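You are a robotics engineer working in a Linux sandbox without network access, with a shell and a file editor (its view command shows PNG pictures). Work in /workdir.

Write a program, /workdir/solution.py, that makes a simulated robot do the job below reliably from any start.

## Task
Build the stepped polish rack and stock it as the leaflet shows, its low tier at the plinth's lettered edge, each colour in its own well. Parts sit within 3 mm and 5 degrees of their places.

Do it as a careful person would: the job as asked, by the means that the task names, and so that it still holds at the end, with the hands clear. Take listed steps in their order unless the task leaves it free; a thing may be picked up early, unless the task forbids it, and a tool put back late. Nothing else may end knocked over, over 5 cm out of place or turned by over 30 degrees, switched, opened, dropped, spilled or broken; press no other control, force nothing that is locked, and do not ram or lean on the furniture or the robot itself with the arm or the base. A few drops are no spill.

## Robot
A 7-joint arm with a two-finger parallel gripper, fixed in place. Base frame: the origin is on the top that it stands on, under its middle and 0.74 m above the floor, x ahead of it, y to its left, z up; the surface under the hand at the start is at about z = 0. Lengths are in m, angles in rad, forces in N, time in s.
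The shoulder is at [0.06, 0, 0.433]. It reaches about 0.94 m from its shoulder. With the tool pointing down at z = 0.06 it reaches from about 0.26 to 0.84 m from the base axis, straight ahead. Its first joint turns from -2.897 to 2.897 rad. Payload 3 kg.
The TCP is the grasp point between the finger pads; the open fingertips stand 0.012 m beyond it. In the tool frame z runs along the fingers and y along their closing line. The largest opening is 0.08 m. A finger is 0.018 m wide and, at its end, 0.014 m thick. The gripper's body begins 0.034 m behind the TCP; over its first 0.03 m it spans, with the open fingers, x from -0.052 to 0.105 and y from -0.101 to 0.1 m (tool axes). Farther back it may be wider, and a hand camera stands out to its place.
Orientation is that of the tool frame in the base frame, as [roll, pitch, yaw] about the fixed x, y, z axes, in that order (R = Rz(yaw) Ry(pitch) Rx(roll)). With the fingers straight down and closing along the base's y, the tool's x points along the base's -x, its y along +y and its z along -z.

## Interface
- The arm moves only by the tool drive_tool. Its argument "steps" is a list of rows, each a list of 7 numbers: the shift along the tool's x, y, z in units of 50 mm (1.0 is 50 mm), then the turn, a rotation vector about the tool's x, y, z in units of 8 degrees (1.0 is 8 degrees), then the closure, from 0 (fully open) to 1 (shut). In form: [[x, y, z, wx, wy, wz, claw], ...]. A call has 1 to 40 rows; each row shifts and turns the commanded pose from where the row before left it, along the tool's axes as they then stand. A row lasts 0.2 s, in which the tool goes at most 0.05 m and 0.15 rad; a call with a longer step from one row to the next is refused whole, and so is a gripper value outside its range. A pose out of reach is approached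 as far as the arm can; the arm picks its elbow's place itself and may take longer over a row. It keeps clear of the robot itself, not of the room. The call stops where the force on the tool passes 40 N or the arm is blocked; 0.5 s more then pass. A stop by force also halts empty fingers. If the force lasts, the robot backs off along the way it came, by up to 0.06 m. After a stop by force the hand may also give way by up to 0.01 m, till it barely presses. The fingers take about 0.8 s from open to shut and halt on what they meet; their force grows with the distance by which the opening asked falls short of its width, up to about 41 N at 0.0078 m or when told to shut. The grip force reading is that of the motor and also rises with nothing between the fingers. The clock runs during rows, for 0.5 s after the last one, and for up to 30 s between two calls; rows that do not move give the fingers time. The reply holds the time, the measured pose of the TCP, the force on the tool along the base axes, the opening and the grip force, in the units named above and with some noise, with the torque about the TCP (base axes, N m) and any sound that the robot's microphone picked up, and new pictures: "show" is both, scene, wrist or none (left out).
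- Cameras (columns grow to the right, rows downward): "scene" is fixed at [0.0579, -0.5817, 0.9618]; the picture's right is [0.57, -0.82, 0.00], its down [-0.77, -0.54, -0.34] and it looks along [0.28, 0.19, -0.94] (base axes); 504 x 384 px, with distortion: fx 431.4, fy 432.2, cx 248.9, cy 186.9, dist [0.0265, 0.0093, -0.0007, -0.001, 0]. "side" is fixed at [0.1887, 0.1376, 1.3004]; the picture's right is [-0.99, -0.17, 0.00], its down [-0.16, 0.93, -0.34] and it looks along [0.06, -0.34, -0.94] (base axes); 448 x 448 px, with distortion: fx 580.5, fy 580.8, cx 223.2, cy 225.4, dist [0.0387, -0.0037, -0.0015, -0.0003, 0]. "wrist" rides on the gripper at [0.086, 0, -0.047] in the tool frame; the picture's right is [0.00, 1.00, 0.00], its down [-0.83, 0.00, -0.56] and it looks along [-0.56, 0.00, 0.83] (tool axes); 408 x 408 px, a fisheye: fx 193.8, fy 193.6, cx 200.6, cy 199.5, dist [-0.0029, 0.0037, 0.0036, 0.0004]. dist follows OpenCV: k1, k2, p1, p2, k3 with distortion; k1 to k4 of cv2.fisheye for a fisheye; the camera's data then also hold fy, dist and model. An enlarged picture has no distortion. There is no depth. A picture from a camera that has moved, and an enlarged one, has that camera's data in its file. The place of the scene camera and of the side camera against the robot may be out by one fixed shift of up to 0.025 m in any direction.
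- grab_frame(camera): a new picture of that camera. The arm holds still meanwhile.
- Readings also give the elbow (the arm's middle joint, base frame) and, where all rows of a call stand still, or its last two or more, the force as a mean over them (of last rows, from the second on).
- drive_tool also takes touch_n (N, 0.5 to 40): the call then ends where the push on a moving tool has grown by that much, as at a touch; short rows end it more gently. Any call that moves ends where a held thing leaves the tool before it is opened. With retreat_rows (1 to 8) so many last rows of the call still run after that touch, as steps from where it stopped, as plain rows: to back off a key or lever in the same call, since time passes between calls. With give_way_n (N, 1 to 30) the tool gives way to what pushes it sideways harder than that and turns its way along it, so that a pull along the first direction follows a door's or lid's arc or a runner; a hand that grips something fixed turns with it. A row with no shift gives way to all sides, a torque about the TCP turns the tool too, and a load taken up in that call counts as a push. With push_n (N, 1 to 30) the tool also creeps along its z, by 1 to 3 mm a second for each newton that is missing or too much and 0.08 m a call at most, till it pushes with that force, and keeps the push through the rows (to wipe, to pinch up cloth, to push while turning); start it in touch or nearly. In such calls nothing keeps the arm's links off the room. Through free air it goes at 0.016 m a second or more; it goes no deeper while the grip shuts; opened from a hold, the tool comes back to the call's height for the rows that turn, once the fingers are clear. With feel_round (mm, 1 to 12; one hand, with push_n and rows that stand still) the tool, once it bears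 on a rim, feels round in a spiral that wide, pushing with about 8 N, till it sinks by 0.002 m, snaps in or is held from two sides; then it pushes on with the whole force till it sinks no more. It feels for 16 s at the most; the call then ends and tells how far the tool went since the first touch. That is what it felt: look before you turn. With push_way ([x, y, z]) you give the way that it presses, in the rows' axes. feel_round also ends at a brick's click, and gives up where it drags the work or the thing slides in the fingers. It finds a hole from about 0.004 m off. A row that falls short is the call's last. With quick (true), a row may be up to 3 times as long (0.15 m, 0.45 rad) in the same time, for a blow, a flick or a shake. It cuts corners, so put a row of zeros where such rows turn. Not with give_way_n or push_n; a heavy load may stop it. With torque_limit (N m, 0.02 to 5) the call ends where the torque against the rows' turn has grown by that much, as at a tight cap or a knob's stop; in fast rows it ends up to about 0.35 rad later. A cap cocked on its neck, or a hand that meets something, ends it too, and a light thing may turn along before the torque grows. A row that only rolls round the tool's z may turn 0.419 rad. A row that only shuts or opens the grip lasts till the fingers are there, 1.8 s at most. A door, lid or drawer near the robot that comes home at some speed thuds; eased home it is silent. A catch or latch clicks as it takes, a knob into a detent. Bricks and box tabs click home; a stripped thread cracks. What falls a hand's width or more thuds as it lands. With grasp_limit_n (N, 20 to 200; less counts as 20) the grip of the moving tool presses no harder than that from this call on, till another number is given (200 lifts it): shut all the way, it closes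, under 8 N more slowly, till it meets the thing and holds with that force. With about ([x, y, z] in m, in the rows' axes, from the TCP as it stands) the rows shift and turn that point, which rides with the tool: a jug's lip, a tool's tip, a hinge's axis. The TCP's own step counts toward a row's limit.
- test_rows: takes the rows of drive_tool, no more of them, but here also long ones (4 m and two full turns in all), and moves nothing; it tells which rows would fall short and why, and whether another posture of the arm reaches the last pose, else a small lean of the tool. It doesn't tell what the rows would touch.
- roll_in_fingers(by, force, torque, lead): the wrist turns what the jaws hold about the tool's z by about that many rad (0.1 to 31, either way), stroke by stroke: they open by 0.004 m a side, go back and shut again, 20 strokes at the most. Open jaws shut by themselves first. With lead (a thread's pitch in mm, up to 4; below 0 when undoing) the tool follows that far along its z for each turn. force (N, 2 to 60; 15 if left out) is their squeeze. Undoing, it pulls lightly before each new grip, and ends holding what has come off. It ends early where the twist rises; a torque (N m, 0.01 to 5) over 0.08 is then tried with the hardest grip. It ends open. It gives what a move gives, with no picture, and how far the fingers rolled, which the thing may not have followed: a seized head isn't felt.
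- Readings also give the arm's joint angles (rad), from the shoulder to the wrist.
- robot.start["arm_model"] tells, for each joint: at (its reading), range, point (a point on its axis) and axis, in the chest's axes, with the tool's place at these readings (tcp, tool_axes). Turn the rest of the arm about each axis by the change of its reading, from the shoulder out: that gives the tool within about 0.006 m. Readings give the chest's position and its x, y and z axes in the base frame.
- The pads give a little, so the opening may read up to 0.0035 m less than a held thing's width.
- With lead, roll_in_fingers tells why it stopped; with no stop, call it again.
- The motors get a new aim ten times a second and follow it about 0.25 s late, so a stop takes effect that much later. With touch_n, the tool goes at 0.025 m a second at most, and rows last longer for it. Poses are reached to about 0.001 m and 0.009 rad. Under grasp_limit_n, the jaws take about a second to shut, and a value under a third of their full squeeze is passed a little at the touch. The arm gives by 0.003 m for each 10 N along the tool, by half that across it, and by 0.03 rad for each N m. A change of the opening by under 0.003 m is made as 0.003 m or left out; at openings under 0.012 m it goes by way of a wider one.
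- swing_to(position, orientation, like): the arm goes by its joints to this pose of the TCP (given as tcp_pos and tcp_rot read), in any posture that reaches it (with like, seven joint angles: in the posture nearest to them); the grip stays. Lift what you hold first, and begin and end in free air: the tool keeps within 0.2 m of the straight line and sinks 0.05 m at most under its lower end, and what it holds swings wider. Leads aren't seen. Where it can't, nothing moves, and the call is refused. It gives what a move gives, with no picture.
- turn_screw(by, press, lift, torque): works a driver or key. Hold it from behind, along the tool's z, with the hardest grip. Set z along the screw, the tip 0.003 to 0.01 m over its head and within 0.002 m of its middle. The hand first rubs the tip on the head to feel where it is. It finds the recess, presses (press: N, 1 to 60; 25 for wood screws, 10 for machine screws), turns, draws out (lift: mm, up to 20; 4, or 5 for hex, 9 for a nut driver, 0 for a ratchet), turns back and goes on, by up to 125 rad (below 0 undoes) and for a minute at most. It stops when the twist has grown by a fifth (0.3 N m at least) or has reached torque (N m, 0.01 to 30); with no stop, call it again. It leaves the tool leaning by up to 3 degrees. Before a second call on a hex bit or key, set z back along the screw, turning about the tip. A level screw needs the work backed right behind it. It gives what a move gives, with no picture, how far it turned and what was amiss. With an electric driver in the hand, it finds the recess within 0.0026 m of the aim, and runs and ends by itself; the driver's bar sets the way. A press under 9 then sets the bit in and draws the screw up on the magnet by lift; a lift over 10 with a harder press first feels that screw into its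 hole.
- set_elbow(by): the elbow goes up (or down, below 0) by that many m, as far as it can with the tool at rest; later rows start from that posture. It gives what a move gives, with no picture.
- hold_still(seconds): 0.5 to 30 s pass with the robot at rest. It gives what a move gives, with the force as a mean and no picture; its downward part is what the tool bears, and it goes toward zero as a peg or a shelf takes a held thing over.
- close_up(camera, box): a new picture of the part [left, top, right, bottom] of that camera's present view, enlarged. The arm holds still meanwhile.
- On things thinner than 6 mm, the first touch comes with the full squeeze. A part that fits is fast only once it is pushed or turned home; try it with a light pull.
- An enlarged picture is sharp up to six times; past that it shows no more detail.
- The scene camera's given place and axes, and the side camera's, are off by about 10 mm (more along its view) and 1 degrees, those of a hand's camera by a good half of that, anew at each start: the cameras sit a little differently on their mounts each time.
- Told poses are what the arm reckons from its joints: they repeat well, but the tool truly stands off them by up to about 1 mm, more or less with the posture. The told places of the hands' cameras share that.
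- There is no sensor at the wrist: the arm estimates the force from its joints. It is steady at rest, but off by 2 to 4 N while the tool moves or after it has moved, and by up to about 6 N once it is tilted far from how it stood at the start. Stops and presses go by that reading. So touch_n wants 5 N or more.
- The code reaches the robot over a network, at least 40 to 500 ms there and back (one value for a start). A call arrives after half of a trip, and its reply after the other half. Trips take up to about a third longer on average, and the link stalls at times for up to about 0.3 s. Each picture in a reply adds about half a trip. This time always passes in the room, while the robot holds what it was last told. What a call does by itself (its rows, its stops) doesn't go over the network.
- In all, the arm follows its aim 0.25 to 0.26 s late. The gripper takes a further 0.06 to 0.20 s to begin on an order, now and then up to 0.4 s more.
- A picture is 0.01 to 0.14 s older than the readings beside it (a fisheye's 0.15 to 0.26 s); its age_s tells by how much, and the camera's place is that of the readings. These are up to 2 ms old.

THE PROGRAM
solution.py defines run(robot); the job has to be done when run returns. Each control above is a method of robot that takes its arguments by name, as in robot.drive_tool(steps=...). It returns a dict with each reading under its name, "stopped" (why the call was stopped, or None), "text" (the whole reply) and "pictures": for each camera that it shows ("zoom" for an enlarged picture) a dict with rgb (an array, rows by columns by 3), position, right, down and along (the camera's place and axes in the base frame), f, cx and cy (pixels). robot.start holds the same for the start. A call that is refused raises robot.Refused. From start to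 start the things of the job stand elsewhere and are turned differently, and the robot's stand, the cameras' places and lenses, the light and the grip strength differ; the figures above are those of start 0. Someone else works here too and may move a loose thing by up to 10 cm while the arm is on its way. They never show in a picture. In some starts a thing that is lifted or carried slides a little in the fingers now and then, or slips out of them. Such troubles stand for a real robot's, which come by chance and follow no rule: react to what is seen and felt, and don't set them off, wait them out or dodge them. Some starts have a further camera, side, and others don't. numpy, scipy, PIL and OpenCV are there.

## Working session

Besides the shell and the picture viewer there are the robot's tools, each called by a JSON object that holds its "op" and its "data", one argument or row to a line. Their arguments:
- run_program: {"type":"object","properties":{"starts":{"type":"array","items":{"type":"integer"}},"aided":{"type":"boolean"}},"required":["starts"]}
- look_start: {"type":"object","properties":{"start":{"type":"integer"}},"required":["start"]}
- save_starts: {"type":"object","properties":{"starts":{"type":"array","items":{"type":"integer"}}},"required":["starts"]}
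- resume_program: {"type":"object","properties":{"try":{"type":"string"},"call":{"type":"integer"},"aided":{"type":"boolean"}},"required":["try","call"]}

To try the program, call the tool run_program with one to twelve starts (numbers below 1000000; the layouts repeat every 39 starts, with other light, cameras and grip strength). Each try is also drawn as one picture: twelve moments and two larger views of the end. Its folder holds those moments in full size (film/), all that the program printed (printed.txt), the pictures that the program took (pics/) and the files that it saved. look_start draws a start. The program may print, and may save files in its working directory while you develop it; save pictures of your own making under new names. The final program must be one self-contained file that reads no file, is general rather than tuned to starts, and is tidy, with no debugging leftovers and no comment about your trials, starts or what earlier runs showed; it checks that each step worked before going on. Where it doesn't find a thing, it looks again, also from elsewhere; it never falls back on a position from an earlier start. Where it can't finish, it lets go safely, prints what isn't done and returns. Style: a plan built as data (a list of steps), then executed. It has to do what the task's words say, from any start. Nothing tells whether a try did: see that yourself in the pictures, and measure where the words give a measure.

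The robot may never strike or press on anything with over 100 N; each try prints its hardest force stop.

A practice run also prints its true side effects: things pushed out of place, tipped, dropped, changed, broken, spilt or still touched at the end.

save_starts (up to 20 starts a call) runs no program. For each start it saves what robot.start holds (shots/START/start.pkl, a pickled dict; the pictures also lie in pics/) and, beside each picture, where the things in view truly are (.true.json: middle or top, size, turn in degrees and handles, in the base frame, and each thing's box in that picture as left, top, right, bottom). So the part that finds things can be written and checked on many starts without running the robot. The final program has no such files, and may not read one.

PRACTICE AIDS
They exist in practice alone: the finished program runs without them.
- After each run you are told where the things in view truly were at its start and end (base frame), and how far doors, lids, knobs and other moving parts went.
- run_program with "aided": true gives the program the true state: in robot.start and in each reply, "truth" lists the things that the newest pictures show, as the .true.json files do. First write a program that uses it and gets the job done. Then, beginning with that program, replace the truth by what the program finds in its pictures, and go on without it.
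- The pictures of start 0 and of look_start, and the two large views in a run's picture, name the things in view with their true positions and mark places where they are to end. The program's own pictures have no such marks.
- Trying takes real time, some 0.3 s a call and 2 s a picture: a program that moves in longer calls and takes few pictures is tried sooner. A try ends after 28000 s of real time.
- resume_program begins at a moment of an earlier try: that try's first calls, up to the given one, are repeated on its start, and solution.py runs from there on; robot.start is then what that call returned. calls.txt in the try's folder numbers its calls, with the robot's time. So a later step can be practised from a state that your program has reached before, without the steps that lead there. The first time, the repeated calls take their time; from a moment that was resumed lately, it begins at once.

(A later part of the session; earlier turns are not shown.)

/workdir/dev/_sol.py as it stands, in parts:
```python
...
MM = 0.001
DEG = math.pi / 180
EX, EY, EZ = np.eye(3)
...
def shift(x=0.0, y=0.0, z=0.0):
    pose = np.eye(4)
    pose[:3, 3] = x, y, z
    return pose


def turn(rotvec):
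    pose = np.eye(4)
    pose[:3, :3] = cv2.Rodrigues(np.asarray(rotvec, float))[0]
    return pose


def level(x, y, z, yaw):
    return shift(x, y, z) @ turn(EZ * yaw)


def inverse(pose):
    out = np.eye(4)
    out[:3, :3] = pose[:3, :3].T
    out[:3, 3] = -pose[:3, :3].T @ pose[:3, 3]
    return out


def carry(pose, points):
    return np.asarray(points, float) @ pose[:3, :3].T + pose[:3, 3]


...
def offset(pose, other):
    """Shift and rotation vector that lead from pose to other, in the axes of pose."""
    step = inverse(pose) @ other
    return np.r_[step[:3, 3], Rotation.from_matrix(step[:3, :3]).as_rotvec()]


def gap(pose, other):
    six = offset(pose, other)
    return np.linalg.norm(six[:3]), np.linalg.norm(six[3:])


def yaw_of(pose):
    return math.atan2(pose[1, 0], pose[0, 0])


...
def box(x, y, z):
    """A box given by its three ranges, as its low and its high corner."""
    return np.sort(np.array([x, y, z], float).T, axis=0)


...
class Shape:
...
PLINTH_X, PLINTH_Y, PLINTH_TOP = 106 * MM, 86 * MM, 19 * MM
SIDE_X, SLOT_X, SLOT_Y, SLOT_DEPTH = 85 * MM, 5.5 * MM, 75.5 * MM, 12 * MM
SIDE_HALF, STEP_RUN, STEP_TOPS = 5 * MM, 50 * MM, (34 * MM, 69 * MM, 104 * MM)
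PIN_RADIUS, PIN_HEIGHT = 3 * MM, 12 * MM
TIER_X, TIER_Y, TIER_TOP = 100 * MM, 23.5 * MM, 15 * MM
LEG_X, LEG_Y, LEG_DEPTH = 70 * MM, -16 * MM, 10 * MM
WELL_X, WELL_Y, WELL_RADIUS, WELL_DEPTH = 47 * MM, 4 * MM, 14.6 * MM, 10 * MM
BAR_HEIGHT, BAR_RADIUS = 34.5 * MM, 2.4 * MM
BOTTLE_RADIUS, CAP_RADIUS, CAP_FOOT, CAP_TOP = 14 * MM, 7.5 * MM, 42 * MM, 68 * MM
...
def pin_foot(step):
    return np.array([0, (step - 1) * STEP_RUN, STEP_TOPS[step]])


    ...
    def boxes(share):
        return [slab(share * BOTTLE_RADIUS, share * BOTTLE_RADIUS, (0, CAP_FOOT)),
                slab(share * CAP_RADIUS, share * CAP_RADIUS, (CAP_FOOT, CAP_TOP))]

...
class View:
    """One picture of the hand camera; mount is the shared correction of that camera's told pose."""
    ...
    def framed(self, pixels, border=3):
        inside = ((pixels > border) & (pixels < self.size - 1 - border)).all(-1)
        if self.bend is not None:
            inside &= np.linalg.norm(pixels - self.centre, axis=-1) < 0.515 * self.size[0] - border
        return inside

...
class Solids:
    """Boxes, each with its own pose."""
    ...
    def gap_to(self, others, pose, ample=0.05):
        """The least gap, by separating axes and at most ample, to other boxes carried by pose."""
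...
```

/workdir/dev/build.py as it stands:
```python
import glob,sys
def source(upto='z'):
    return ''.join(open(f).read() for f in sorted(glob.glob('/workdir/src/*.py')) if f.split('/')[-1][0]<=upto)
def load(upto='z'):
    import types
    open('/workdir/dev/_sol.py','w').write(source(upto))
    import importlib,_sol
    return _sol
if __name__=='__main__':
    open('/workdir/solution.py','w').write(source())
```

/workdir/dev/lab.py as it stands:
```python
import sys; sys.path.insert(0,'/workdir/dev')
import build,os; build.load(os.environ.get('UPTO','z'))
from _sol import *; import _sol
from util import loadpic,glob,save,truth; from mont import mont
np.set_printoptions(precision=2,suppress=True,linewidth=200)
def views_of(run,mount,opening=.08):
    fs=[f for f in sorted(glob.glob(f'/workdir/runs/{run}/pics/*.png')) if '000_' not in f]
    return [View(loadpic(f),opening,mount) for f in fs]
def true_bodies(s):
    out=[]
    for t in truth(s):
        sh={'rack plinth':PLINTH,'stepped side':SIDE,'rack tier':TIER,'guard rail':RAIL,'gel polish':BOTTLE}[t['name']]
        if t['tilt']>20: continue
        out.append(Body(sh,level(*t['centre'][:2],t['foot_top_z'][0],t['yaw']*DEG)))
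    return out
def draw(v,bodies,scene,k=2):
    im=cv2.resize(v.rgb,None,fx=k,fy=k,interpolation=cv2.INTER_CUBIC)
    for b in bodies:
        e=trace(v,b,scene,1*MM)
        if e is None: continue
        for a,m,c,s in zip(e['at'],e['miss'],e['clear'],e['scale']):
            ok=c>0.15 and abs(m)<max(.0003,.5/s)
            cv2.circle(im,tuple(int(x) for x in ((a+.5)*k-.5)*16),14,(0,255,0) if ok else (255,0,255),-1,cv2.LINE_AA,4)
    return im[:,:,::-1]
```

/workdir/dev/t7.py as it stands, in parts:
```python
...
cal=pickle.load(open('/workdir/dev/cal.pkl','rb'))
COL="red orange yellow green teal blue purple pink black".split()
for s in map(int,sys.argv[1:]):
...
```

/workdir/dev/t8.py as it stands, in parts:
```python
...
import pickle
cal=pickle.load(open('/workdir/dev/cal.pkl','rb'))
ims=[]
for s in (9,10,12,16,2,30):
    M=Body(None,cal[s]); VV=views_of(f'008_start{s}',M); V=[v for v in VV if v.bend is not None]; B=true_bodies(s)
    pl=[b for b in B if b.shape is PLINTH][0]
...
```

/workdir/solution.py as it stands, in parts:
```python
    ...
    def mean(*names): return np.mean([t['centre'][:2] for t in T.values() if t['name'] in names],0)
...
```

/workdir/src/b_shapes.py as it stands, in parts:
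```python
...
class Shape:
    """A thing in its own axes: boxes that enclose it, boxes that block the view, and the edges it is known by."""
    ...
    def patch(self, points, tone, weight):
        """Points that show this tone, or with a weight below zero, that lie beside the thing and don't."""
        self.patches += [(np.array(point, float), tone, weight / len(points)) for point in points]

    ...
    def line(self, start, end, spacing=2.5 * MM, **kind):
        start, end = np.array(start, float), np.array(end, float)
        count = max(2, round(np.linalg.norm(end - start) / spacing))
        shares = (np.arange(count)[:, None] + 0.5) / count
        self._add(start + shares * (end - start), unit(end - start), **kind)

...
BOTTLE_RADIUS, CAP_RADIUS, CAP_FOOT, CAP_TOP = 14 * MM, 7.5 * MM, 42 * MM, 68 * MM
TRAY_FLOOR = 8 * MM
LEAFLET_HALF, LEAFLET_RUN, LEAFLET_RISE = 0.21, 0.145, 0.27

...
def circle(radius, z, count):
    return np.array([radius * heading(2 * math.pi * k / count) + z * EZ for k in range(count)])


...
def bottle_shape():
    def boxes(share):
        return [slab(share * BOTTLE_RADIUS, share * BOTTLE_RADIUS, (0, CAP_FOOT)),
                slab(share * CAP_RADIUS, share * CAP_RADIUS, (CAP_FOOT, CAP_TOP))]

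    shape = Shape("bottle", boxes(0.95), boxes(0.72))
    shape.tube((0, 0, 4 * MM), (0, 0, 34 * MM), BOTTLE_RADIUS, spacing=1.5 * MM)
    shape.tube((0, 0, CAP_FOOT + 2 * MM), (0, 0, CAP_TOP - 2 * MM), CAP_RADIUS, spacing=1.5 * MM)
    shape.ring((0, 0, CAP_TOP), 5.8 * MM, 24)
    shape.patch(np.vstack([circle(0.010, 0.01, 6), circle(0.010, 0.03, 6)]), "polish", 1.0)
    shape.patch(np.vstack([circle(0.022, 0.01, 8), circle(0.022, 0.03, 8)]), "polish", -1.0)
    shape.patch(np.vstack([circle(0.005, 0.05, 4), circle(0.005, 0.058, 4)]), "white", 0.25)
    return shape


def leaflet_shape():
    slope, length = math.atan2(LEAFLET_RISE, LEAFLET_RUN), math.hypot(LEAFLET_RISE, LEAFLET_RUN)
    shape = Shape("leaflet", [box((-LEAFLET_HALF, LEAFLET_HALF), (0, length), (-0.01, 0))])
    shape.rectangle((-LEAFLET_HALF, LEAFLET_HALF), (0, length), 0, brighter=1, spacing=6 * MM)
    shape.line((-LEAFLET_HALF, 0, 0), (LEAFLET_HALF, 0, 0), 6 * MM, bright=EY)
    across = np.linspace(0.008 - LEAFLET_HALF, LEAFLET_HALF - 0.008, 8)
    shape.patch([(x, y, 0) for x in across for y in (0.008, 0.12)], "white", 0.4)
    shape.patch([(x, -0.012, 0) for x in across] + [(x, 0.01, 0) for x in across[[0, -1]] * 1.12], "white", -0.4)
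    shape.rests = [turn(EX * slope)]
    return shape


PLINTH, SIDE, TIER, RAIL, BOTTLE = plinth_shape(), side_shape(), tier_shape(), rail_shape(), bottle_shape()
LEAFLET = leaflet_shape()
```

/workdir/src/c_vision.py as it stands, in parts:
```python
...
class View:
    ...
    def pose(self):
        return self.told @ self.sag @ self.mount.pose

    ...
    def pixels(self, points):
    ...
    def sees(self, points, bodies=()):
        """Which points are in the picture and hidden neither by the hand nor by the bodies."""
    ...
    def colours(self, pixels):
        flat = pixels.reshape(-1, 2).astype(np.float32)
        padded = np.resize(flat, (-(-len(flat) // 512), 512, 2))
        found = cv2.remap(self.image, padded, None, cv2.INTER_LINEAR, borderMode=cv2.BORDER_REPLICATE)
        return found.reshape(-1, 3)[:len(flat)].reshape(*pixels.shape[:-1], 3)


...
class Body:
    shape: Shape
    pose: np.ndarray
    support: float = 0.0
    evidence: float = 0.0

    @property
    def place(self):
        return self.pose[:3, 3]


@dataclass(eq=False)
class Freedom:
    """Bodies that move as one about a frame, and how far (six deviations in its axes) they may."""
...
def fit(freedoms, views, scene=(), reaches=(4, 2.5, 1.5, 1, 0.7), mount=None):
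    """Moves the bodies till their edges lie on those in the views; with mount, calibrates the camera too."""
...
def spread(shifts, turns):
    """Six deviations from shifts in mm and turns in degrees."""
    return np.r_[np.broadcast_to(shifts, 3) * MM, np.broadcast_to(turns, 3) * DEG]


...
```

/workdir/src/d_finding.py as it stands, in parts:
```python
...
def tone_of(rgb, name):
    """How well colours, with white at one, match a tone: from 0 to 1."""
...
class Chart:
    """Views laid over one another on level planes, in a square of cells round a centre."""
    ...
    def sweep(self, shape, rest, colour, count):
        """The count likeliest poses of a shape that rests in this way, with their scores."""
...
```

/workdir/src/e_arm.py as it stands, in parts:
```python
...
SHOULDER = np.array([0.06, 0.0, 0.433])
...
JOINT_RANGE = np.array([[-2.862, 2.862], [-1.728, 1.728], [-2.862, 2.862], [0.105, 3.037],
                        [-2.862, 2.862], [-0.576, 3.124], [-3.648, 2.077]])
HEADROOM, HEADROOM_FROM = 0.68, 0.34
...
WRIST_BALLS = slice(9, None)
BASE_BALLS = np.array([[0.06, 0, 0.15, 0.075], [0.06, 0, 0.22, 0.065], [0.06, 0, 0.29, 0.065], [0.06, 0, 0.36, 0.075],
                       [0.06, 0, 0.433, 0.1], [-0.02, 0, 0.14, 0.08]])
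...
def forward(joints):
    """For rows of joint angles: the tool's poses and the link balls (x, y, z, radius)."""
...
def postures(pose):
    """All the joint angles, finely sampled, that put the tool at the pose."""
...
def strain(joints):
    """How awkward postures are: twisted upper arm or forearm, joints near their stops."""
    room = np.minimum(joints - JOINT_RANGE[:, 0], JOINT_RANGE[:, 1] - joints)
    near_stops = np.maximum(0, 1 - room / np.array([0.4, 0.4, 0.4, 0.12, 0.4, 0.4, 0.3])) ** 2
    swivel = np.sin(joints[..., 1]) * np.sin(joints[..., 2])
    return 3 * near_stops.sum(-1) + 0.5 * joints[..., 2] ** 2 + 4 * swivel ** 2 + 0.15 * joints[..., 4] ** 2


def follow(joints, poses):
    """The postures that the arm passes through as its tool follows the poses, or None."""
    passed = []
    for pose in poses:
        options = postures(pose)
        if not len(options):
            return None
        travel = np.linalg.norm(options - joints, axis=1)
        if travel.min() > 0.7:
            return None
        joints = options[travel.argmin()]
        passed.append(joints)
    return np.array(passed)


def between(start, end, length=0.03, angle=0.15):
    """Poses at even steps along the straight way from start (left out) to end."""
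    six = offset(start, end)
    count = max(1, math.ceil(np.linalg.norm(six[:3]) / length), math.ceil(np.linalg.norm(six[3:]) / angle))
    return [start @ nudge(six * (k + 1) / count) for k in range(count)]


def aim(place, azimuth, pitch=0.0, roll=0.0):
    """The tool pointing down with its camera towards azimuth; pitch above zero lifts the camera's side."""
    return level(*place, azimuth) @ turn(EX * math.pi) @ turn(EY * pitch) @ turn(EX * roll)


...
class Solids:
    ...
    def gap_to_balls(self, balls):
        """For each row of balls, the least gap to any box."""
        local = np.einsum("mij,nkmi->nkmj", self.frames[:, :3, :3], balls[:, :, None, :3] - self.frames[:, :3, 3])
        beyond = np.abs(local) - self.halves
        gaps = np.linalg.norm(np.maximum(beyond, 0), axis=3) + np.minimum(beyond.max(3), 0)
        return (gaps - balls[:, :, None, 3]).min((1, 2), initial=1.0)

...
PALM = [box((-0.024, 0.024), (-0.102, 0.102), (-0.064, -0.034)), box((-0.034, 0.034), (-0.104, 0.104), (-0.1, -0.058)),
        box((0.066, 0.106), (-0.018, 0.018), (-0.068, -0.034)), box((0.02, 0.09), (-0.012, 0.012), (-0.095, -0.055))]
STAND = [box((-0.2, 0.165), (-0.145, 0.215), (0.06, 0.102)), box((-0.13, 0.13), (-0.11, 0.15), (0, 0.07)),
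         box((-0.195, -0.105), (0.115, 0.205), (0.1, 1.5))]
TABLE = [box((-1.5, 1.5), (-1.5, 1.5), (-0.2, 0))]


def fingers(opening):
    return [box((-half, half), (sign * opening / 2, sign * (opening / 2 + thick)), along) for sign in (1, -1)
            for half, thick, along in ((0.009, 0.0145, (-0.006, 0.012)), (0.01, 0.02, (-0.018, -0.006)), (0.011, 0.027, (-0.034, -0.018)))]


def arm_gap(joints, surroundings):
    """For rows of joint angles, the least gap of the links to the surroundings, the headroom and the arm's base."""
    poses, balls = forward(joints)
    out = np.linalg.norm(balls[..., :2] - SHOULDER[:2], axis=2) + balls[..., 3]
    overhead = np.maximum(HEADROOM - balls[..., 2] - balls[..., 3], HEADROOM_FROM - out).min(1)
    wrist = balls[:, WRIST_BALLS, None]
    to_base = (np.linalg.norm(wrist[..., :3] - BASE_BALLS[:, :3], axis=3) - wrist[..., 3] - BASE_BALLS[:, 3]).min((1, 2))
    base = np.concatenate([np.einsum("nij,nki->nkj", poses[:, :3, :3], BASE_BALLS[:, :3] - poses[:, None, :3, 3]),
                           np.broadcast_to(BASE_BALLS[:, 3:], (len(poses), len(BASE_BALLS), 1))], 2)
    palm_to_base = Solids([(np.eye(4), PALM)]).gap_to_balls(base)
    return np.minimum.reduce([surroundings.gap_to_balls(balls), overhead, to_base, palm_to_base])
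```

```bash
cd /workdir && python3 - <<'E'
s=open('src/b_shapes.py').read()
a=s.index('def leaflet_shape():'); b=s.index('PLINTH, SIDE, TIER')
s=s[:a]+'''def leaflet_shape():
    half, length = LEAFLET_HALF, LEAFLET_LENGTH
    shape = Shape("leaflet", [box((-half, half), (0, length), (-0.01, 0))])
    shape.line((-half, 0, 0), (half, 0, 0), 4 * MM, bright=EY)
    for sign in (1, -1):
        shape.line((sign * half, 0, 0), (sign * half, 0.6 * length, 0), 6 * MM, bright=-sign * EX)
    across = np.linspace(0.008 - half, half - 0.008, 8)
    shape.patch([(x, y, 0) for x in across for y in (0.008, 0.12)], "white", 0.4)
    shape.patch([(x, -0.016, 0) for x in across] + [(x, 0.01, 0) for x in across[[0, -1]] * 1.12], "white", -0.4)
    shape.rests = [turn(EX * LEAFLET_SLOPE)]
    return shape


'''+s[b:]
s=s.replace("LEAFLET_HALF, LEAFLET_RUN, LEAFLET_RISE = 0.21, 0.145, 0.27","LEAFLET_HALF, LEAFLET_LENGTH, LEAFLET_SLOPE = 0.21, 0.31, 60 * DEG")
s=s.replace('''    shape.patch(np.vstack([circle(0.005, 0.05, 4), circle(0.005, 0.058, 4)]), "white", 0.25)
''','''    shape.patch(np.vstack([circle(0.005, 0.05, 4), circle(0.005, 0.058, 4)]), "white", 0.25)
    shape.rests.append(shift(z=BOTTLE_RADIUS) @ turn(EX * 90 * DEG))
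''')
open('src/b_shapes.py','w').write(s)
c=open('src/c_vision.py').read()
c=c.replace('''    pose: np.ndarray
    support: float = 0.0
''','''    pose: np.ndarray
    colour: str = ""
    support: float = 0.0
''')
c=c.replace('''        return self.pose[:3, 3]

''','''        return carry(self.pose, self.shape.middle)

''')
open('src/c_vision.py','w').write(c)
E
cat >> src/d_finding.py <<'E'


def upright(body, shifts, turns):
    """Lets a body move about the upright axes through its middle."""
    return Freedom([body], shift(*body.place), spread(shifts, turns))


def overlap(body, other):
    mine, theirs = (Solids([(b.pose, b.shape.solids)]) for b in (body, other))
    return mine.gap_to(theirs, np.eye(4)) < -5 * MM


def colour_share(bottle, views, scene, white):
    """How much of what shows of a bottle's belly has its colour."""
    points = carry(bottle.pose, np.vstack([circle(0.0105, z, 12) for z in (0.012, 0.026)]))
    screens = [b for b in scene if b is not bottle] + [Body(Shape("cap", BOTTLE.screens[1:]), bottle.pose)]
    shown = np.vstack([view.colours(view.pixels(points))[view.sees(points, screens)] for view in views])
    return tone_of(shown / white, bottle.colour).sum() / (len(shown) + 1)
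E
cat > dev/t9.py <<'E'
from lab import *
import time,pickle
cal=pickle.load(open('/workdir/dev/cal.pkl','rb'))
COL="red orange yellow green teal blue purple pink black".split()
for s in map(int,sys.argv[1:]):
    M=Body(None,cal[s]); V=[v for v in views_of(f'008_start{s}',M) if v.bend is not None]; B=true_bodies(s)
    ti=[b for b in B if b.shape is TIER]; pl=[b for b in B if b.shape is PLINTH][0]
    P=np.vstack([carry(b.pose,[[x,-.017,.015] for x in (-.05,0,.05)]) for b in ti]); v=V[1]; W=np.median(v.colours(v.pixels(P)),0)
    C=Chart(V,pl.place,.55,W)
    def rep(sh,rest,col,n):
        t=time.time(); R=C.sweep(sh,rest,col,n); o=[]
        for p,sc in R:
            r=[]
            for fl in (0,TRAY_FLOOR):
                b=Body(sh,shift(z=fl)@p,col); fit([upright(b,(4,4,.3 if sh is not LEAFLET else 4),(.05,.05,3))],V,[],(5,4,2.5,1.5,1)); r.append('%.2f'%b.support)
            o.append('%.2f>'%sc+'/'.join(r)+('c%.1f'%colour_share(b,V,[],W) if col else ''))
        return '%s '%(col or sh.name)+' '.join(o)
    print('--',s)
    print(' | '.join(rep(sh,sh.rests[0],None,n) for sh,n in ((PLINTH,2),(TIER,4),(SIDE,4),(RAIL,5),(LEAFLET,2))))
    for c in COL: print(rep(BOTTLE,np.eye(4),c,2),'  L',rep(BOTTLE,BOTTLE.rests[1],c,1))
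E
time python3 dev/t9.py 9 12
```

```text
-- 9
plinth 0.71>0.99/0.43 0.31>0.29/0.23 | tier 0.84>0.63/0.91 0.80>0.60/0.97 0.79>0.53/0.84 0.50>0.32/0.51 | side 0.95>0.55/0.81 0.85>0.59/0.82 0.65>0.31/0.28 0.62>0.26/0.23 | rail 1.14>0.37/0.47 1.10>0.43/0.48 1.04>0.43/0.46 0.79>0.41/0.26 0.65>0.27/0.23 | leaflet 0.54>0.97/0.98 0.48>0.70/0.70
red 0.98>0.73/0.48c0.6 0.35>0.11/0.08c0.0   L red 0.64>0.26/0.39c0.6
orange 0.70>0.68/0.84c0.3 0.42>0.73/0.48c0.0   L orange 0.49>0.21/0.30c0.3
yellow 0.90>0.71/0.76c0.7 0.42>0.73/0.48c0.0   L yellow 0.68>0.36/0.44c0.6
green 0.87>0.66/0.72c0.8 0.42>0.73/0.48c0.0   L green 0.64>0.58/0.58c0.6
teal 0.83>0.30/0.18c0.7 0.42>0.73/0.48c0.0   L teal 1.14>0.72/0.47c0.9
blue 0.73>0.66/0.81c0.8 0.42>0.73/0.48c0.0   L blue 0.68>0.33/0.46c0.8
purple 0.95>0.71/0.82c0.8 0.42>0.73/0.48c0.0   L purple 0.79>0.52/0.61c0.8
pink 0.87>0.70/0.60c0.7 0.57>0.36/0.29c0.9   L pink 0.63>0.42/0.43c0.9
black 0.90>0.58/0.62c0.7 0.49>0.26/0.26c0.4   L black 0.74>0.49/0.45c0.4
-- 12
plinth 0.63>1.00/0.19 0.37>0.27/0.26 | tier 0.83>0.46/0.86 0.83>0.54/0.99 0.80>0.64/0.97 0.49>0.43/0.57 | side 0.96>0.54/0.85 0.84>0.55/0.82 0.65>0.21/0.19 0.63>0.27/0.29 | rail 1.20>0.42/0.47 1.16>0.42/0.48 1.12>0.41/0.51 0.72>0.24/0.23 0.70>0.35/0.20 | leaflet 0.57>0.91/0.92 0.48>0.63/0.62
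red 0.83>0.61/0.51c0.6 0.43>0.65/0.74c0.0   L red 0.53>0.31/0.27c0.6
orange 0.88>0.70/0.73c0.3 0.43>0.65/0.74c0.0   L orange 0.62>0.32/0.40c0.2
yellow 0.97>0.59/0.82c0.8 0.43>0.65/0.74c0.0   L yellow 0.66>0.33/0.27c0.6
green 0.81>0.85/0.85c0.5 0.43>0.65/0.74c0.0   L green 0.71>0.19/0.22c0.4
teal 0.96>0.53/0.71c0.8 0.43>0.65/0.74c0.0   L teal 0.67>0.31/0.28c0.7
blue 0.87>0.65/0.74c0.7 0.38>0.64/0.61c0.0   L blue 0.64>0.29/0.18c0.5
purple 0.93>0.48/0.55c0.6 0.43>0.65/0.74c0.0   L purple 0.68>0.19/0.20c0.6
pink 0.94>0.24/0.30c0.8 0.55>0.29/0.25c0.6   L pink 1.18>0.82/0.56c0.9
black 0.63>0.64/0.61c0.3 0.61>0.38/0.27c0.5   L black 0.84>0.28/0.28c0.5
real	0m23.866s
user	0m23.741s
sys	0m0.412s
```

```bash
cd /workdir && python3 - <<'E'
s=open('src/e_arm.py').read()
a=s.index('def follow('); b=s.index('def between(')
s=s[:a]+'''def follow(joints, poses):
    """The postures that the arm passes through, from joints on, as its tool follows the poses; or None."""
    passed = [joints]
    for pose in poses:
        for _ in range(6):
            tools = forward(joints + 1e-5 * np.eye(8, 7, -1))[0]
            miss = offset(tools[0], pose)
            if np.abs(miss).max() < 0.001:
                break
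            steps = inverse(tools[0]) @ tools[1:] * 1e5
            rates = np.c_[steps[:, :3, 3], steps[:, 2, 1], steps[:, 0, 2], steps[:, 1, 0]]
            joints = np.clip(joints + rates @ np.linalg.solve(rates.T @ rates + 1e-5 * np.eye(6), miss), *JOINT_RANGE.T)
        else:
            return None
        passed.append(joints)
    return np.array(passed)


'''+s[b:]
a=s.index('STAND = [')
s=s[:a]+'''STAND = [box((-0.2, 0.165), (-0.145, 0.215), (0.06, 0.102)), box((-0.13, 0.13), (-0.11, 0.15), (0, 0.07)),
         box((-0.195, -0.105), (0.115, 0.205), (0.1, 1.5))]
COMPASS = circle(1, 0, 24)[:, :2]


def fingers(opening):
    return [box((-half, half), (sign * opening / 2, sign * (opening / 2 + thick)), along) for sign in (1, -1)
            for half, thick, along in ((0.009, 0.0145, (-0.006, 0.012)), (0.01, 0.02, (-0.018, -0.006)), (0.011, 0.027, (-0.034, -0.018)))]


def hand(opening, *loads):
    """The hand's solids in the tool's axes, with those of loads: pairs of a pose in these axes and boxes."""
    return Solids([(np.eye(4), PALM + fingers(opening)), *loads])


PALM_SOLIDS = Solids([(np.eye(4), PALM)])
PALM_CORNERS = Shape("palm", PALM).corners


class Room:
    """What the arm must keep clear of: things, its stand, the top, and all that lies far from the known ground."""

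    def __init__(self, bodies, ground):
        self.things = Solids([(np.eye(4), STAND)] + [(b.pose, b.shape.solids) for b in bodies])
        self.bounds = np.maximum((np.array(ground)[:, :2] @ COMPASS.T).max(0) + 0.21, COMPASS @ SHOULDER[:2] + 0.25)

    def hand_gap(self, solids, pose):
        corners = carry(pose, PALM_CORNERS)
        return min(self.things.gap_to(solids, pose), corners[:, 2].min() - TRAY_FLOOR,
                   (self.bounds - corners[:, :2] @ COMPASS.T).min())

    def arm_gaps(self, joints):
        """For rows of joint angles, the least gap of the links to anything."""
        poses, balls = forward(joints)
        centres, radii = balls[..., :3], balls[..., 3]
        out = np.linalg.norm(centres[..., :2] - SHOULDER[:2], axis=2) + radii
        overhead = np.maximum(HEADROOM - centres[..., 2] - radii, HEADROOM_FROM - out)
        around = (self.bounds - centres[..., :2] @ COMPASS.T).min(2) - radii
        wrist = balls[:, WRIST_BALLS, None]
        to_base = np.linalg.norm(wrist[..., :3] - BASE_BALLS[:, :3], axis=3) - wrist[..., 3] - BASE_BALLS[:, 3]
        base = np.tile(BASE_BALLS, (len(poses), 1, 1))
        base[..., :3] = (BASE_BALLS[:, :3] - poses[:, None, :3, 3]) @ poses[:, :3, :3]
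        return np.minimum.reduce([self.things.gap_to_balls(balls), PALM_SOLIDS.gap_to_balls(base), to_base.min((1, 2)),
                                  np.minimum.reduce([overhead, around, centres[..., 2] - radii - TRAY_FLOOR]).min(1)])

    def gap_along(self, joints, solids):
        return min(self.arm_gaps(joints).min(), *(self.hand_gap(solids, pose) for pose in forward(joints)[0]))

    def posture(self, route):
        """The cost of the best posture from which the tool can follow a route, and the joints at the route's end."""
        options = postures(route[0])
        options = options[np.argsort(strain(options))][:240:6]
        if len(options):
            costs = strain(options) + crowding(self.arm_gaps(options))
            poses = [pose for start, end in zip(route, route[1:]) for pose in between(start, end)]
            for index in np.argsort(costs)[:3]:
                passed = follow(options[index], poses)
                if passed is not None:
                    return strain(passed).max() + crowding(self.arm_gaps(passed).min()), passed[-1]
        return math.inf, None


def crowding(gap, ample=0.02):
    """The cost of passing something with this gap."""
    return np.where(gap < MM, math.inf, 4 * np.maximum(0, 1 - gap / ample) ** 3)
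'''
open('src/e_arm.py','w').write(s)
E
cat > src/f_control.py <<'E'


# ---------------------------------------------------------------- commanding the robot

WIDEST = 0.08


class Trouble(Exception):
    """Something did not go as planned; the step that met it is tried again."""


class Arm:
    """The robot's controls in terms of poses, with its latest readings."""

    def __init__(self, robot):
        self.robot = robot
        self.mount = Body(None, np.eye(4))
        self.claw = 0.0
        self._note(robot.start, None)

    def _note(self, reply, goal):
        self.pose = shift(*reply["tcp_pos"])
        self.pose[:3, :3] = Rotation.from_euler("xyz", reply["tcp_rot"]).as_matrix()
        self.joints = np.array(reply["joint angles"], float)
        self.opening = float(reply["gripper_width"])
        self.stopped = reply["stopped"]
        self.goal = self.pose if goal is None or self.stopped else goal
        return not self.stopped

    def swing(self, pose, joints):
        angles = Rotation.from_matrix(pose[:3, :3]).as_euler("xyz")
        try:
            reply = self.robot.swing_to(position=pose[:3, 3].tolist(), orientation=angles.tolist(), like=joints.tolist())
        except self.robot.Refused as refusal:
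            raise Trouble(f"the arm refused to swing ({refusal})") from refusal
        return self._note(reply, pose)

    def drive(self, *route, stride=0.025, **options):
        """Moves straight from pose to pose; tells whether the tool got through without a stop."""
        poses = [self.goal]
        for pose in route:
            poses += between(poses[-1], pose, stride, 4 * stride)
        rows = [offset(a, b) / np.repeat([0.05, 8 * DEG], 3) for a, b in zip(poses, poses[1:])]
        for first in range(0, len(rows), 40):
            steps = [row.tolist() + [self.claw] for row in rows[first:first + 40]]
            if not self._note(self.robot.drive_tool(steps=steps, **options), poses[first + len(steps)]):
                return False
        return True

    def grip(self, opening):
        self.claw = float(np.clip(1 - opening / WIDEST, 0, 1))
        self._note(self.robot.drive_tool(steps=[[0.0] * 6 + [self.claw]]), self.goal)

    def look(self, points=(), field=0.06):
        """A whole picture, then enlarged ones that cover the points with fields about that wide."""
        self._note(self.robot.hold_still(seconds=0.5), self.goal)
        whole = View(self.robot.grab_frame(camera="wrist")["pictures"]["wrist"], self.opening, self.mount)
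        return [whole] + self.zoom(whole, points, field)

    def zoom(self, whole, points, field):
        views = []
        for point in points:
            pixel = whole.pixels(point)
            if whole.framed(pixel, 10) and not any(view.framed(view.pixels(point), 80) for view in views):
                half = np.clip(whole.focal[0] * field / 2 / np.linalg.norm(point - whole.pose[:3, 3]), 30, 75)
                centre = np.clip(pixel, half, whole.size - half)
                reply = self.robot.close_up(camera="wrist", box=[int(v) for v in np.r_[centre - half, centre + half]])
                views.append(View(reply["pictures"]["zoom"], self.opening, self.mount))
        return views
E
cat > src/g_plan.py <<'E'


# ---------------------------------------------------------------- ways to hold the parts

@dataclass(eq=False)
class Grasp:
    """The tool's pose in a part's axes, and what speaks against it."""
    pose: np.ndarray
    cost: float


@dataclass(eq=False)
class Kind:
    """How one kind of part is handled."""
    shape: Shape
    grasps: list
    twins: list
    width: float
    opening: float
    depth: float
    hover: np.ndarray
    marks: list


def leaning(place, azimuth, pitch=0, roll=0, cost=0.0):
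    """A grasp that leans by these degrees."""
    return Grasp(aim(place, azimuth * DEG, pitch * DEG, roll * DEG), cost + (pitch ** 2 + roll ** 2) / 900)


def tier_grasps():
    """The fingers go into the outer wells and pinch what is between them."""
    grasps = [leaning((0, WELL_Y, TIER_TOP - 7 * MM + 9 * MM * math.sin(abs(pitch) * DEG) / 2), azimuth, pitch)
              for azimuth in (-90, 90) for pitch in (0, 8, -8, -15, -20, -25, -30)]
    return [Grasp(grasp.pose @ shift(z=-12 * MM), grasp.cost) for grasp in grasps]


def rail_grasps():
    grasps = [leaning((x * MM, 0, BAR_HEIGHT), 0, 0, roll, (x / 40) ** 2)
              for x in (0, -15, 15, -30, 30, -45, 45) for roll in (0, 4, -4, 8, -8, 12, -12, 16, -16, 22, -22, 30, -30)]
    return [Grasp(grasp.pose @ shift(z=-4 * MM), grasp.cost) for grasp in grasps]


def spins(count):
    return [turn(EZ * 2 * math.pi * k / count) for k in range(count)]


SIDES = Kind(SIDE, [leaning((0, 0.034, 0.091), azimuth, pitch, cost=cost) for azimuth, cost in ((-90, 0), (90, 1.5))
                    for pitch in (0, 10, -10)], spins(1), 2 * SIDE_HALF, 0.026, SLOT_DEPTH, np.array([0.03, 0, 0.02]),
             [pin_foot(0), pin_foot(2)])
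TIERS = Kind(TIER, tier_grasps(), spins(1), 0.067, 0.078, PIN_HEIGHT, np.array([0, 0, 0.04]),
             [(x, 0, TIER_TOP) for x in (-0.075, 0.075)])
RAILS = Kind(RAIL, rail_grasps(), spins(2), 2 * BAR_RADIUS, 0.016, LEG_DEPTH, np.array([0, 0, 0.02]),
             [(x, 0, 0.02) for x in (-LEG_X, LEG_X)])
BOTTLES = Kind(BOTTLE, [leaning((0, 0, 0.056), 0, pitch) for pitch in (0, 15, -15, -30, -40)], spins(24), 2 * CAP_RADIUS, 0.028,
               WELL_DEPTH, np.array([0, 0, 0.02]), [(0, 0, 0.034)])


# ---------------------------------------------------------------- the plan

@dataclass(eq=False)
class Step:
    """A part to be fitted. Each mate names a host, a point of the host, and the point of the part that goes there."""
    name: str
    kind: Kind
    mates: list
    colour: str = ""


TIER_NAMES = ["low tier", "middle tier", "top tier"]
SIDE_PLACES = {"left side": -SIDE_X, "right side": SIDE_X}
COLOURS = [["red", "orange", "yellow"], ["green", "teal", "blue"], ["purple", "pink", "black"]]

PLAN = (
    [Step(name, SIDES, [("plinth", (x, y, PLINTH_TOP - SLOT_DEPTH), (0, y, 0)) for y in (-0.06, 0.06)])
     for name, x in SIDE_PLACES.items()]
    + [Step(tier, TIERS, [(side, pin_foot(k), (x, 0, 0)) for side, x in SIDE_PLACES.items()])
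       for k, tier in enumerate(TIER_NAMES)]
    + [Step(f"rail of the {tier}", RAILS, [(tier, (x, LEG_Y, TIER_TOP - LEG_DEPTH), (x, 0, 0)) for x in (-LEG_X, LEG_X)])
       for tier in TIER_NAMES]
    + [Step(f"{colour} bottle", BOTTLES, [(tier, (x, WELL_Y, TIER_TOP - WELL_DEPTH), (0, 0, 0))], colour)
       for tier, row in zip(TIER_NAMES, COLOURS) for x, colour in zip((-WELL_X, 0, WELL_X), row)]
)
E
cat > src/h_bench.py <<'E'


# ---------------------------------------------------------------- what is known of the work place

# For each shape: how many there are, the least score in a sweep and the least support of a fit.
STOCK = {PLINTH: (1, 0.4, 0.7), LEAFLET: (1, 0.3, 0.7), TIER: (3, 0.55, 0.68), SIDE: (2, 0.65, 0.55), RAIL: (3, 0.85, 0.33),
         BOTTLE: (1, 0.5, 0.45)}
SORTS = [(shape, "") for shape in STOCK if shape is not BOTTLE] + [(BOTTLE, colour) for row in COLOURS for colour in row]


class Bench:
    """The things that have been seen: loose ones, and by name those that make up the rack."""

    def __init__(self):
        self.loose, self.built = [], {}
        self.white = np.full(3, 170.0)
        self.ground = [np.array([0.39, 0.0, 0.0])]
        self.vacated = []

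    @property
    def bodies(self):
        return self.loose + list(self.built.values())

    def all_of(self, shape, colour=""):
        return [b for b in self.bodies if b.shape is shape and b.colour == colour]

    def missing(self):
        return [sort for sort in SORTS if len(self.all_of(*sort)) < STOCK[sort[0]][0]]

    def room(self, *without):
        return Room([b for b in self.bodies if b not in without], self.ground)

    def seat(self, step):
        """Where a step's part belongs, going by its hosts."""
        targets = np.array([carry(self.built[host].pose, point) for host, point, _ in step.mates])
        own = np.array([point for _, _, point in step.mates])
        yaw = yaw_of(self.built[step.mates[0][0]].pose)
        if len(own) > 1:
            yaw = math.atan2(*(targets[1] - targets[0])[1::-1]) - math.atan2(*(own[1] - own[0])[1::-1])
        return level(*targets.mean(0), yaw) @ shift(*-own.mean(0))

    def settle(self, shape, colour, pose, views):
        """The body that fits the views best near a pose, on the top or on a tray."""
        scene = [b for b in self.bodies if np.linalg.norm(b.place - pose[:3, 3]) < 0.3]
        ends = spins(2) if shape is TIER else spins(1)
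        tried = [Body(shape, shift(z=floor) @ pose @ end, colour) for floor in (0, TRAY_FLOOR) for end in ends]
        for body in tried:
            fit([upright(body, (4, 4, 0.3), (0.05, 0.05, 3))], views, scene, (5, 4, 2.5, 1.5, 1))
        return max(tried, key=lambda body: body.support)

    def discover(self, views, centre, reach, sorts=SORTS):
        """Adds the missing things that the views show within reach of a centre."""
        chart = Chart([v for v in views if v.bend is not None], centre, reach, self.white)
        for shape, colour in [sort for sort in self.missing() if sort in sorts]:
            count, least_score, least_support = STOCK[shape]
            found = [(score, self.settle(shape, colour, pose, views)) for rest in shape.rests
                     for pose, score in chart.sweep(shape, rest, colour, count + 1) if score > least_score]
            for _, body in sorted(found, key=lambda pair: -pair[0] - pair[1].support):
                if (body.support > least_support and (shape, colour) in self.missing()
                        and not any(overlap(body, other) for other in self.bodies)
                        and (not colour or colour_share(body, views, self.bodies, self.white) > 0.15)):
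                    self.loose.append(body)

    def add_landmarks(self, view):
        """Adds the plinth and the tiers that one view shows, however far off the camera's told pose is."""
        chart = Chart([view], view.pose[:3, 3], 0.45, self.white)
        for shape, floor in ((PLINTH, 0), (TIER, TRAY_FLOOR)):
            count, least_score, least_support = STOCK[shape]
            for pose, score in chart.sweep(shape, np.eye(4), "", count):
                body = Body(shape, shift(z=floor) @ pose)
                if score > least_score and (shape, "") in self.missing() and not any(overlap(body, b) for b in self.bodies):
                    trial = Body(shape, body.pose)
                    fit([upright(trial, (10, 10, 12), (1, 1, 3))], [view], (), (6, 4, 2.5, 1.5, 1))
                    if trial.support > least_support:
                        self.loose.append(body)

    def calibrate(self, views, mount, reaches):
        """Finds how the camera sits on the hand from the plinth and the tiers, and what white looks like."""
        marks = [b for b in self.bodies if b.shape in (PLINTH, TIER)]
        fit([upright(b, (20, 20, 0.3 if b.shape is PLINTH else 2), (0.05, 0.05, 5)) for b in marks], views, self.bodies, reaches, mount)
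        spots = [carry(b.pose, (x, y, TIER_TOP)) for b in self.all_of(TIER) for x in (-0.07, -0.0235, 0.0235, 0.07) for y in (-0.006, 0.006)]
        if spots:
            shown = [view.colours(view.pixels(np.array(spots)))[view.sees(np.array(spots), self.bodies)] for view in views]
            self.white = np.median(np.vstack(shown + [self.white]), 0)
E
cat > dev/t10.py <<'E'
from lab import *
import time,pickle
cal=pickle.load(open('/workdir/dev/cal.pkl','rb'))
for s in map(int,sys.argv[1:]):
    M=Body(None,np.eye(4)); V=[v for v in views_of(f'008_start{s}',M) if v.bend is not None]; T=true_bodies(s)
    B=Bench(); print('--',s,offset(np.eye(4),cal[s])*1000)
    for k in range(len(V)):
        t=time.time()
        B.loose=[b for b in B.loose if b.shape in (PLINTH,TIER)]
        B.add_landmarks(V[k]); B.calibrate(V[:k+1],M,(12,12,8,6,4,3,2,1.5,1))
        B.discover(V[:k+1],np.mean([b.place for b in B.bodies],0),.6)
        err=[min(np.linalg.norm(b.place-q.place) for q in T if q.shape is b.shape)*1000 for b in B.bodies if b.shape is not LEAFLET]
        print(k,'%.1fs'%(time.time()-t),offset(cal[s],M.pose)*1000,'missing',[c or sh.name for sh,c in B.missing()],'err',np.round(err).astype(int))
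E
python3 dev/t10.py 9 10 12 16 2 30
```

```text
-- 9 [ 1.98 -3.04 -9.48 -0.69 -4.26 -1.19]
0 8.7s [-1.08  3.76  0.97 -0.46 -3.75  0.12] missing ['rail', 'red', 'orange', 'pink'] err [ 5  4  5  5  4  4  4 41 59 30  9 46]
1 9.8s [-0.63  0.88 -0.67  0.43 -0.88  1.82] missing ['rail', 'red', 'orange', 'pink'] err [ 1  1  3  3  0  1  2 42 55 33  3 55]
2 11.6s [-0.86 -0.34 -1.06  0.73  0.94  1.98] missing ['rail'] err [  2   2   3   3   1   2   3   3   2  36  52   3   2 136  65]
3 14.5s [ 0.38  0.81 -0.78  3.06  2.5  -2.73] missing [] err [  1   3   3   3   2   2   7   3   5   0   1   1   1  52   1   1 120  60]
-- 10 [ 6.97 -0.36 -3.33 15.27 -7.33  4.15]
0 10.6s [-7.19  1.07 -0.42 -4.02  3.94 -4.62] missing ['tier', 'side'] err [ 6 10 10  9 11 12  7 11  9 10  7 52 74]
1 11.8s [-1.17  1.31  0.11  2.7  -0.22  2.98] missing [] err [ 1  2  2  2  1  0  1  1  5  8  9  2  8  2  1  9 50 78]
2 11.8s [-0.07  1.03 -0.38  1.36  0.64 -0.35] missing [] err [ 0  2  2  2  1  1  2  3  8  1  1  1  2  1  1  2 50 79]
3 13.9s [ 0.06  1.06 -0.32  1.5   0.95 -1.12] missing [] err [ 1  2  2  2  1  1  3  8  2  1  2  1  2  1  1  2 50 80]
-- 12 [ -3.41  -1.88  12.47 -11.46  -1.29   1.96]
0 8.2s [ 2.89 -0.85  0.9   2.25 -3.78 -1.93] missing ['rail', 'red', 'orange', 'yellow', 'green', 'teal', 'blue', 'purple', 'pink'] err [  3   3   3   2   3   3 391 493]
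1 9.8s [ 1.73  0.01 -0.4   0.15 -0.15 -3.91] missing ['rail', 'red', 'orange', 'green', 'pink', 'black'] err [ 2  3  3  2  2  3  3  2 38 38]
2 11.2s [ 0.04 -0.94 -0.87  0.82  1.33 -2.42] missing ['rail', 'orange', 'green', 'black'] err [  2   3   3   2   2   3  10   0   1  37  36 112]
3 12.7s [ 0.32 -0.24 -1.01  2.26  1.88 -2.77] missing [] err [  2   3   3   2   2   3   3   9   8   1   1   1   0   1   2   8 109  77]
-- 16 [-1.4  -8.67 -9.79 -4.58  3.22  8.11]
0 8.3s [ 2.01  9.3   4.61  4.6  -3.74 -8.11] missing ['leaflet', 'rail', 'red', 'orange', 'green', 'blue', 'purple', 'pink'] err [ 11   9   9   9  13   9 377 386  13  28 464]
1 9.9s [ 2.85  2.52  0.95  2.39 -0.62 -6.44] missing ['rail', 'green', 'pink'] err [ 4  3  3  3  3  4 18  7  6  5  7 31 85]
2 12.4s [ 0.67  0.22 -0.38  1.06  1.   -2.34] missing ['rail', 'green'] err [  1   2   2   1   1   2   4   4   1   5   1   1   3  34 124  75]
3 13.7s [ 0.84  1.38 -0.36  3.95  0.98 -2.26] missing [] err [  1   2   2   2   1   2   6   3   3   1   2   1   1   1   2   3 126  73]
-- 2 [ 2.72  2.97 -3.34  4.97 -6.59  0.55]
0 8.3s [-1.53 -2.48 -0.17 -4.94 -2.35 -4.17] missing ['rail', 'red', 'orange', 'green', 'teal', 'blue', 'purple', 'pink'] err [  3   3   2   3   3   3 352  29 585]
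1 9.7s [-0.58 -1.42 -0.59 -2.63 -1.34 -0.09] missing ['rail', 'orange', 'green', 'pink'] err [  1   3   1   2   2   2 360  25   4  22  39  10 536]
2 11.1s [-1.17 -0.86 -0.65  1.03 -0.22  1.43] missing ['rail', 'orange', 'green', 'pink'] err [  2   3   2   3   3   3   2   3   3   3   3   9 109]
3 12.9s [ 0.67 -0.26 -0.71  2.75  1.43 -3.3 ] missing [] err [  2   3   2   3   2   3   2   3   3   0   2   1   8   1   2   3  58 113]
-- 30 [ 9.02 -1.    2.36  6.09  6.14 -6.01]
0 8.8s [-9.06  1.15 -2.99 -1.11 -6.53  5.89] missing ['tier', 'side'] err [ 10  11  11  10  11  16  14  16 114  14  14 103  71]
1 9.9s [-4.81  0.92  0.04  2.08 -2.23 14.09] missing [] err [  4   5   6   5   7   6   6   7  10  10  11   5  11 110  10   9  96  75]
2 11.5s [-2.7   0.8  -0.2   1.15 -1.29  8.18] missing [] err [  3   3   4   4   4   4   8   4   9   2   4  11   4 109   3   4  93  76]
3 13.5s [-2.38  1.04 -0.15  1.69 -0.82  7.1 ] missing [] err [  2   3   4   3   4   3   3   4   9   1   4   3   4 109   3   3  93  76]
```

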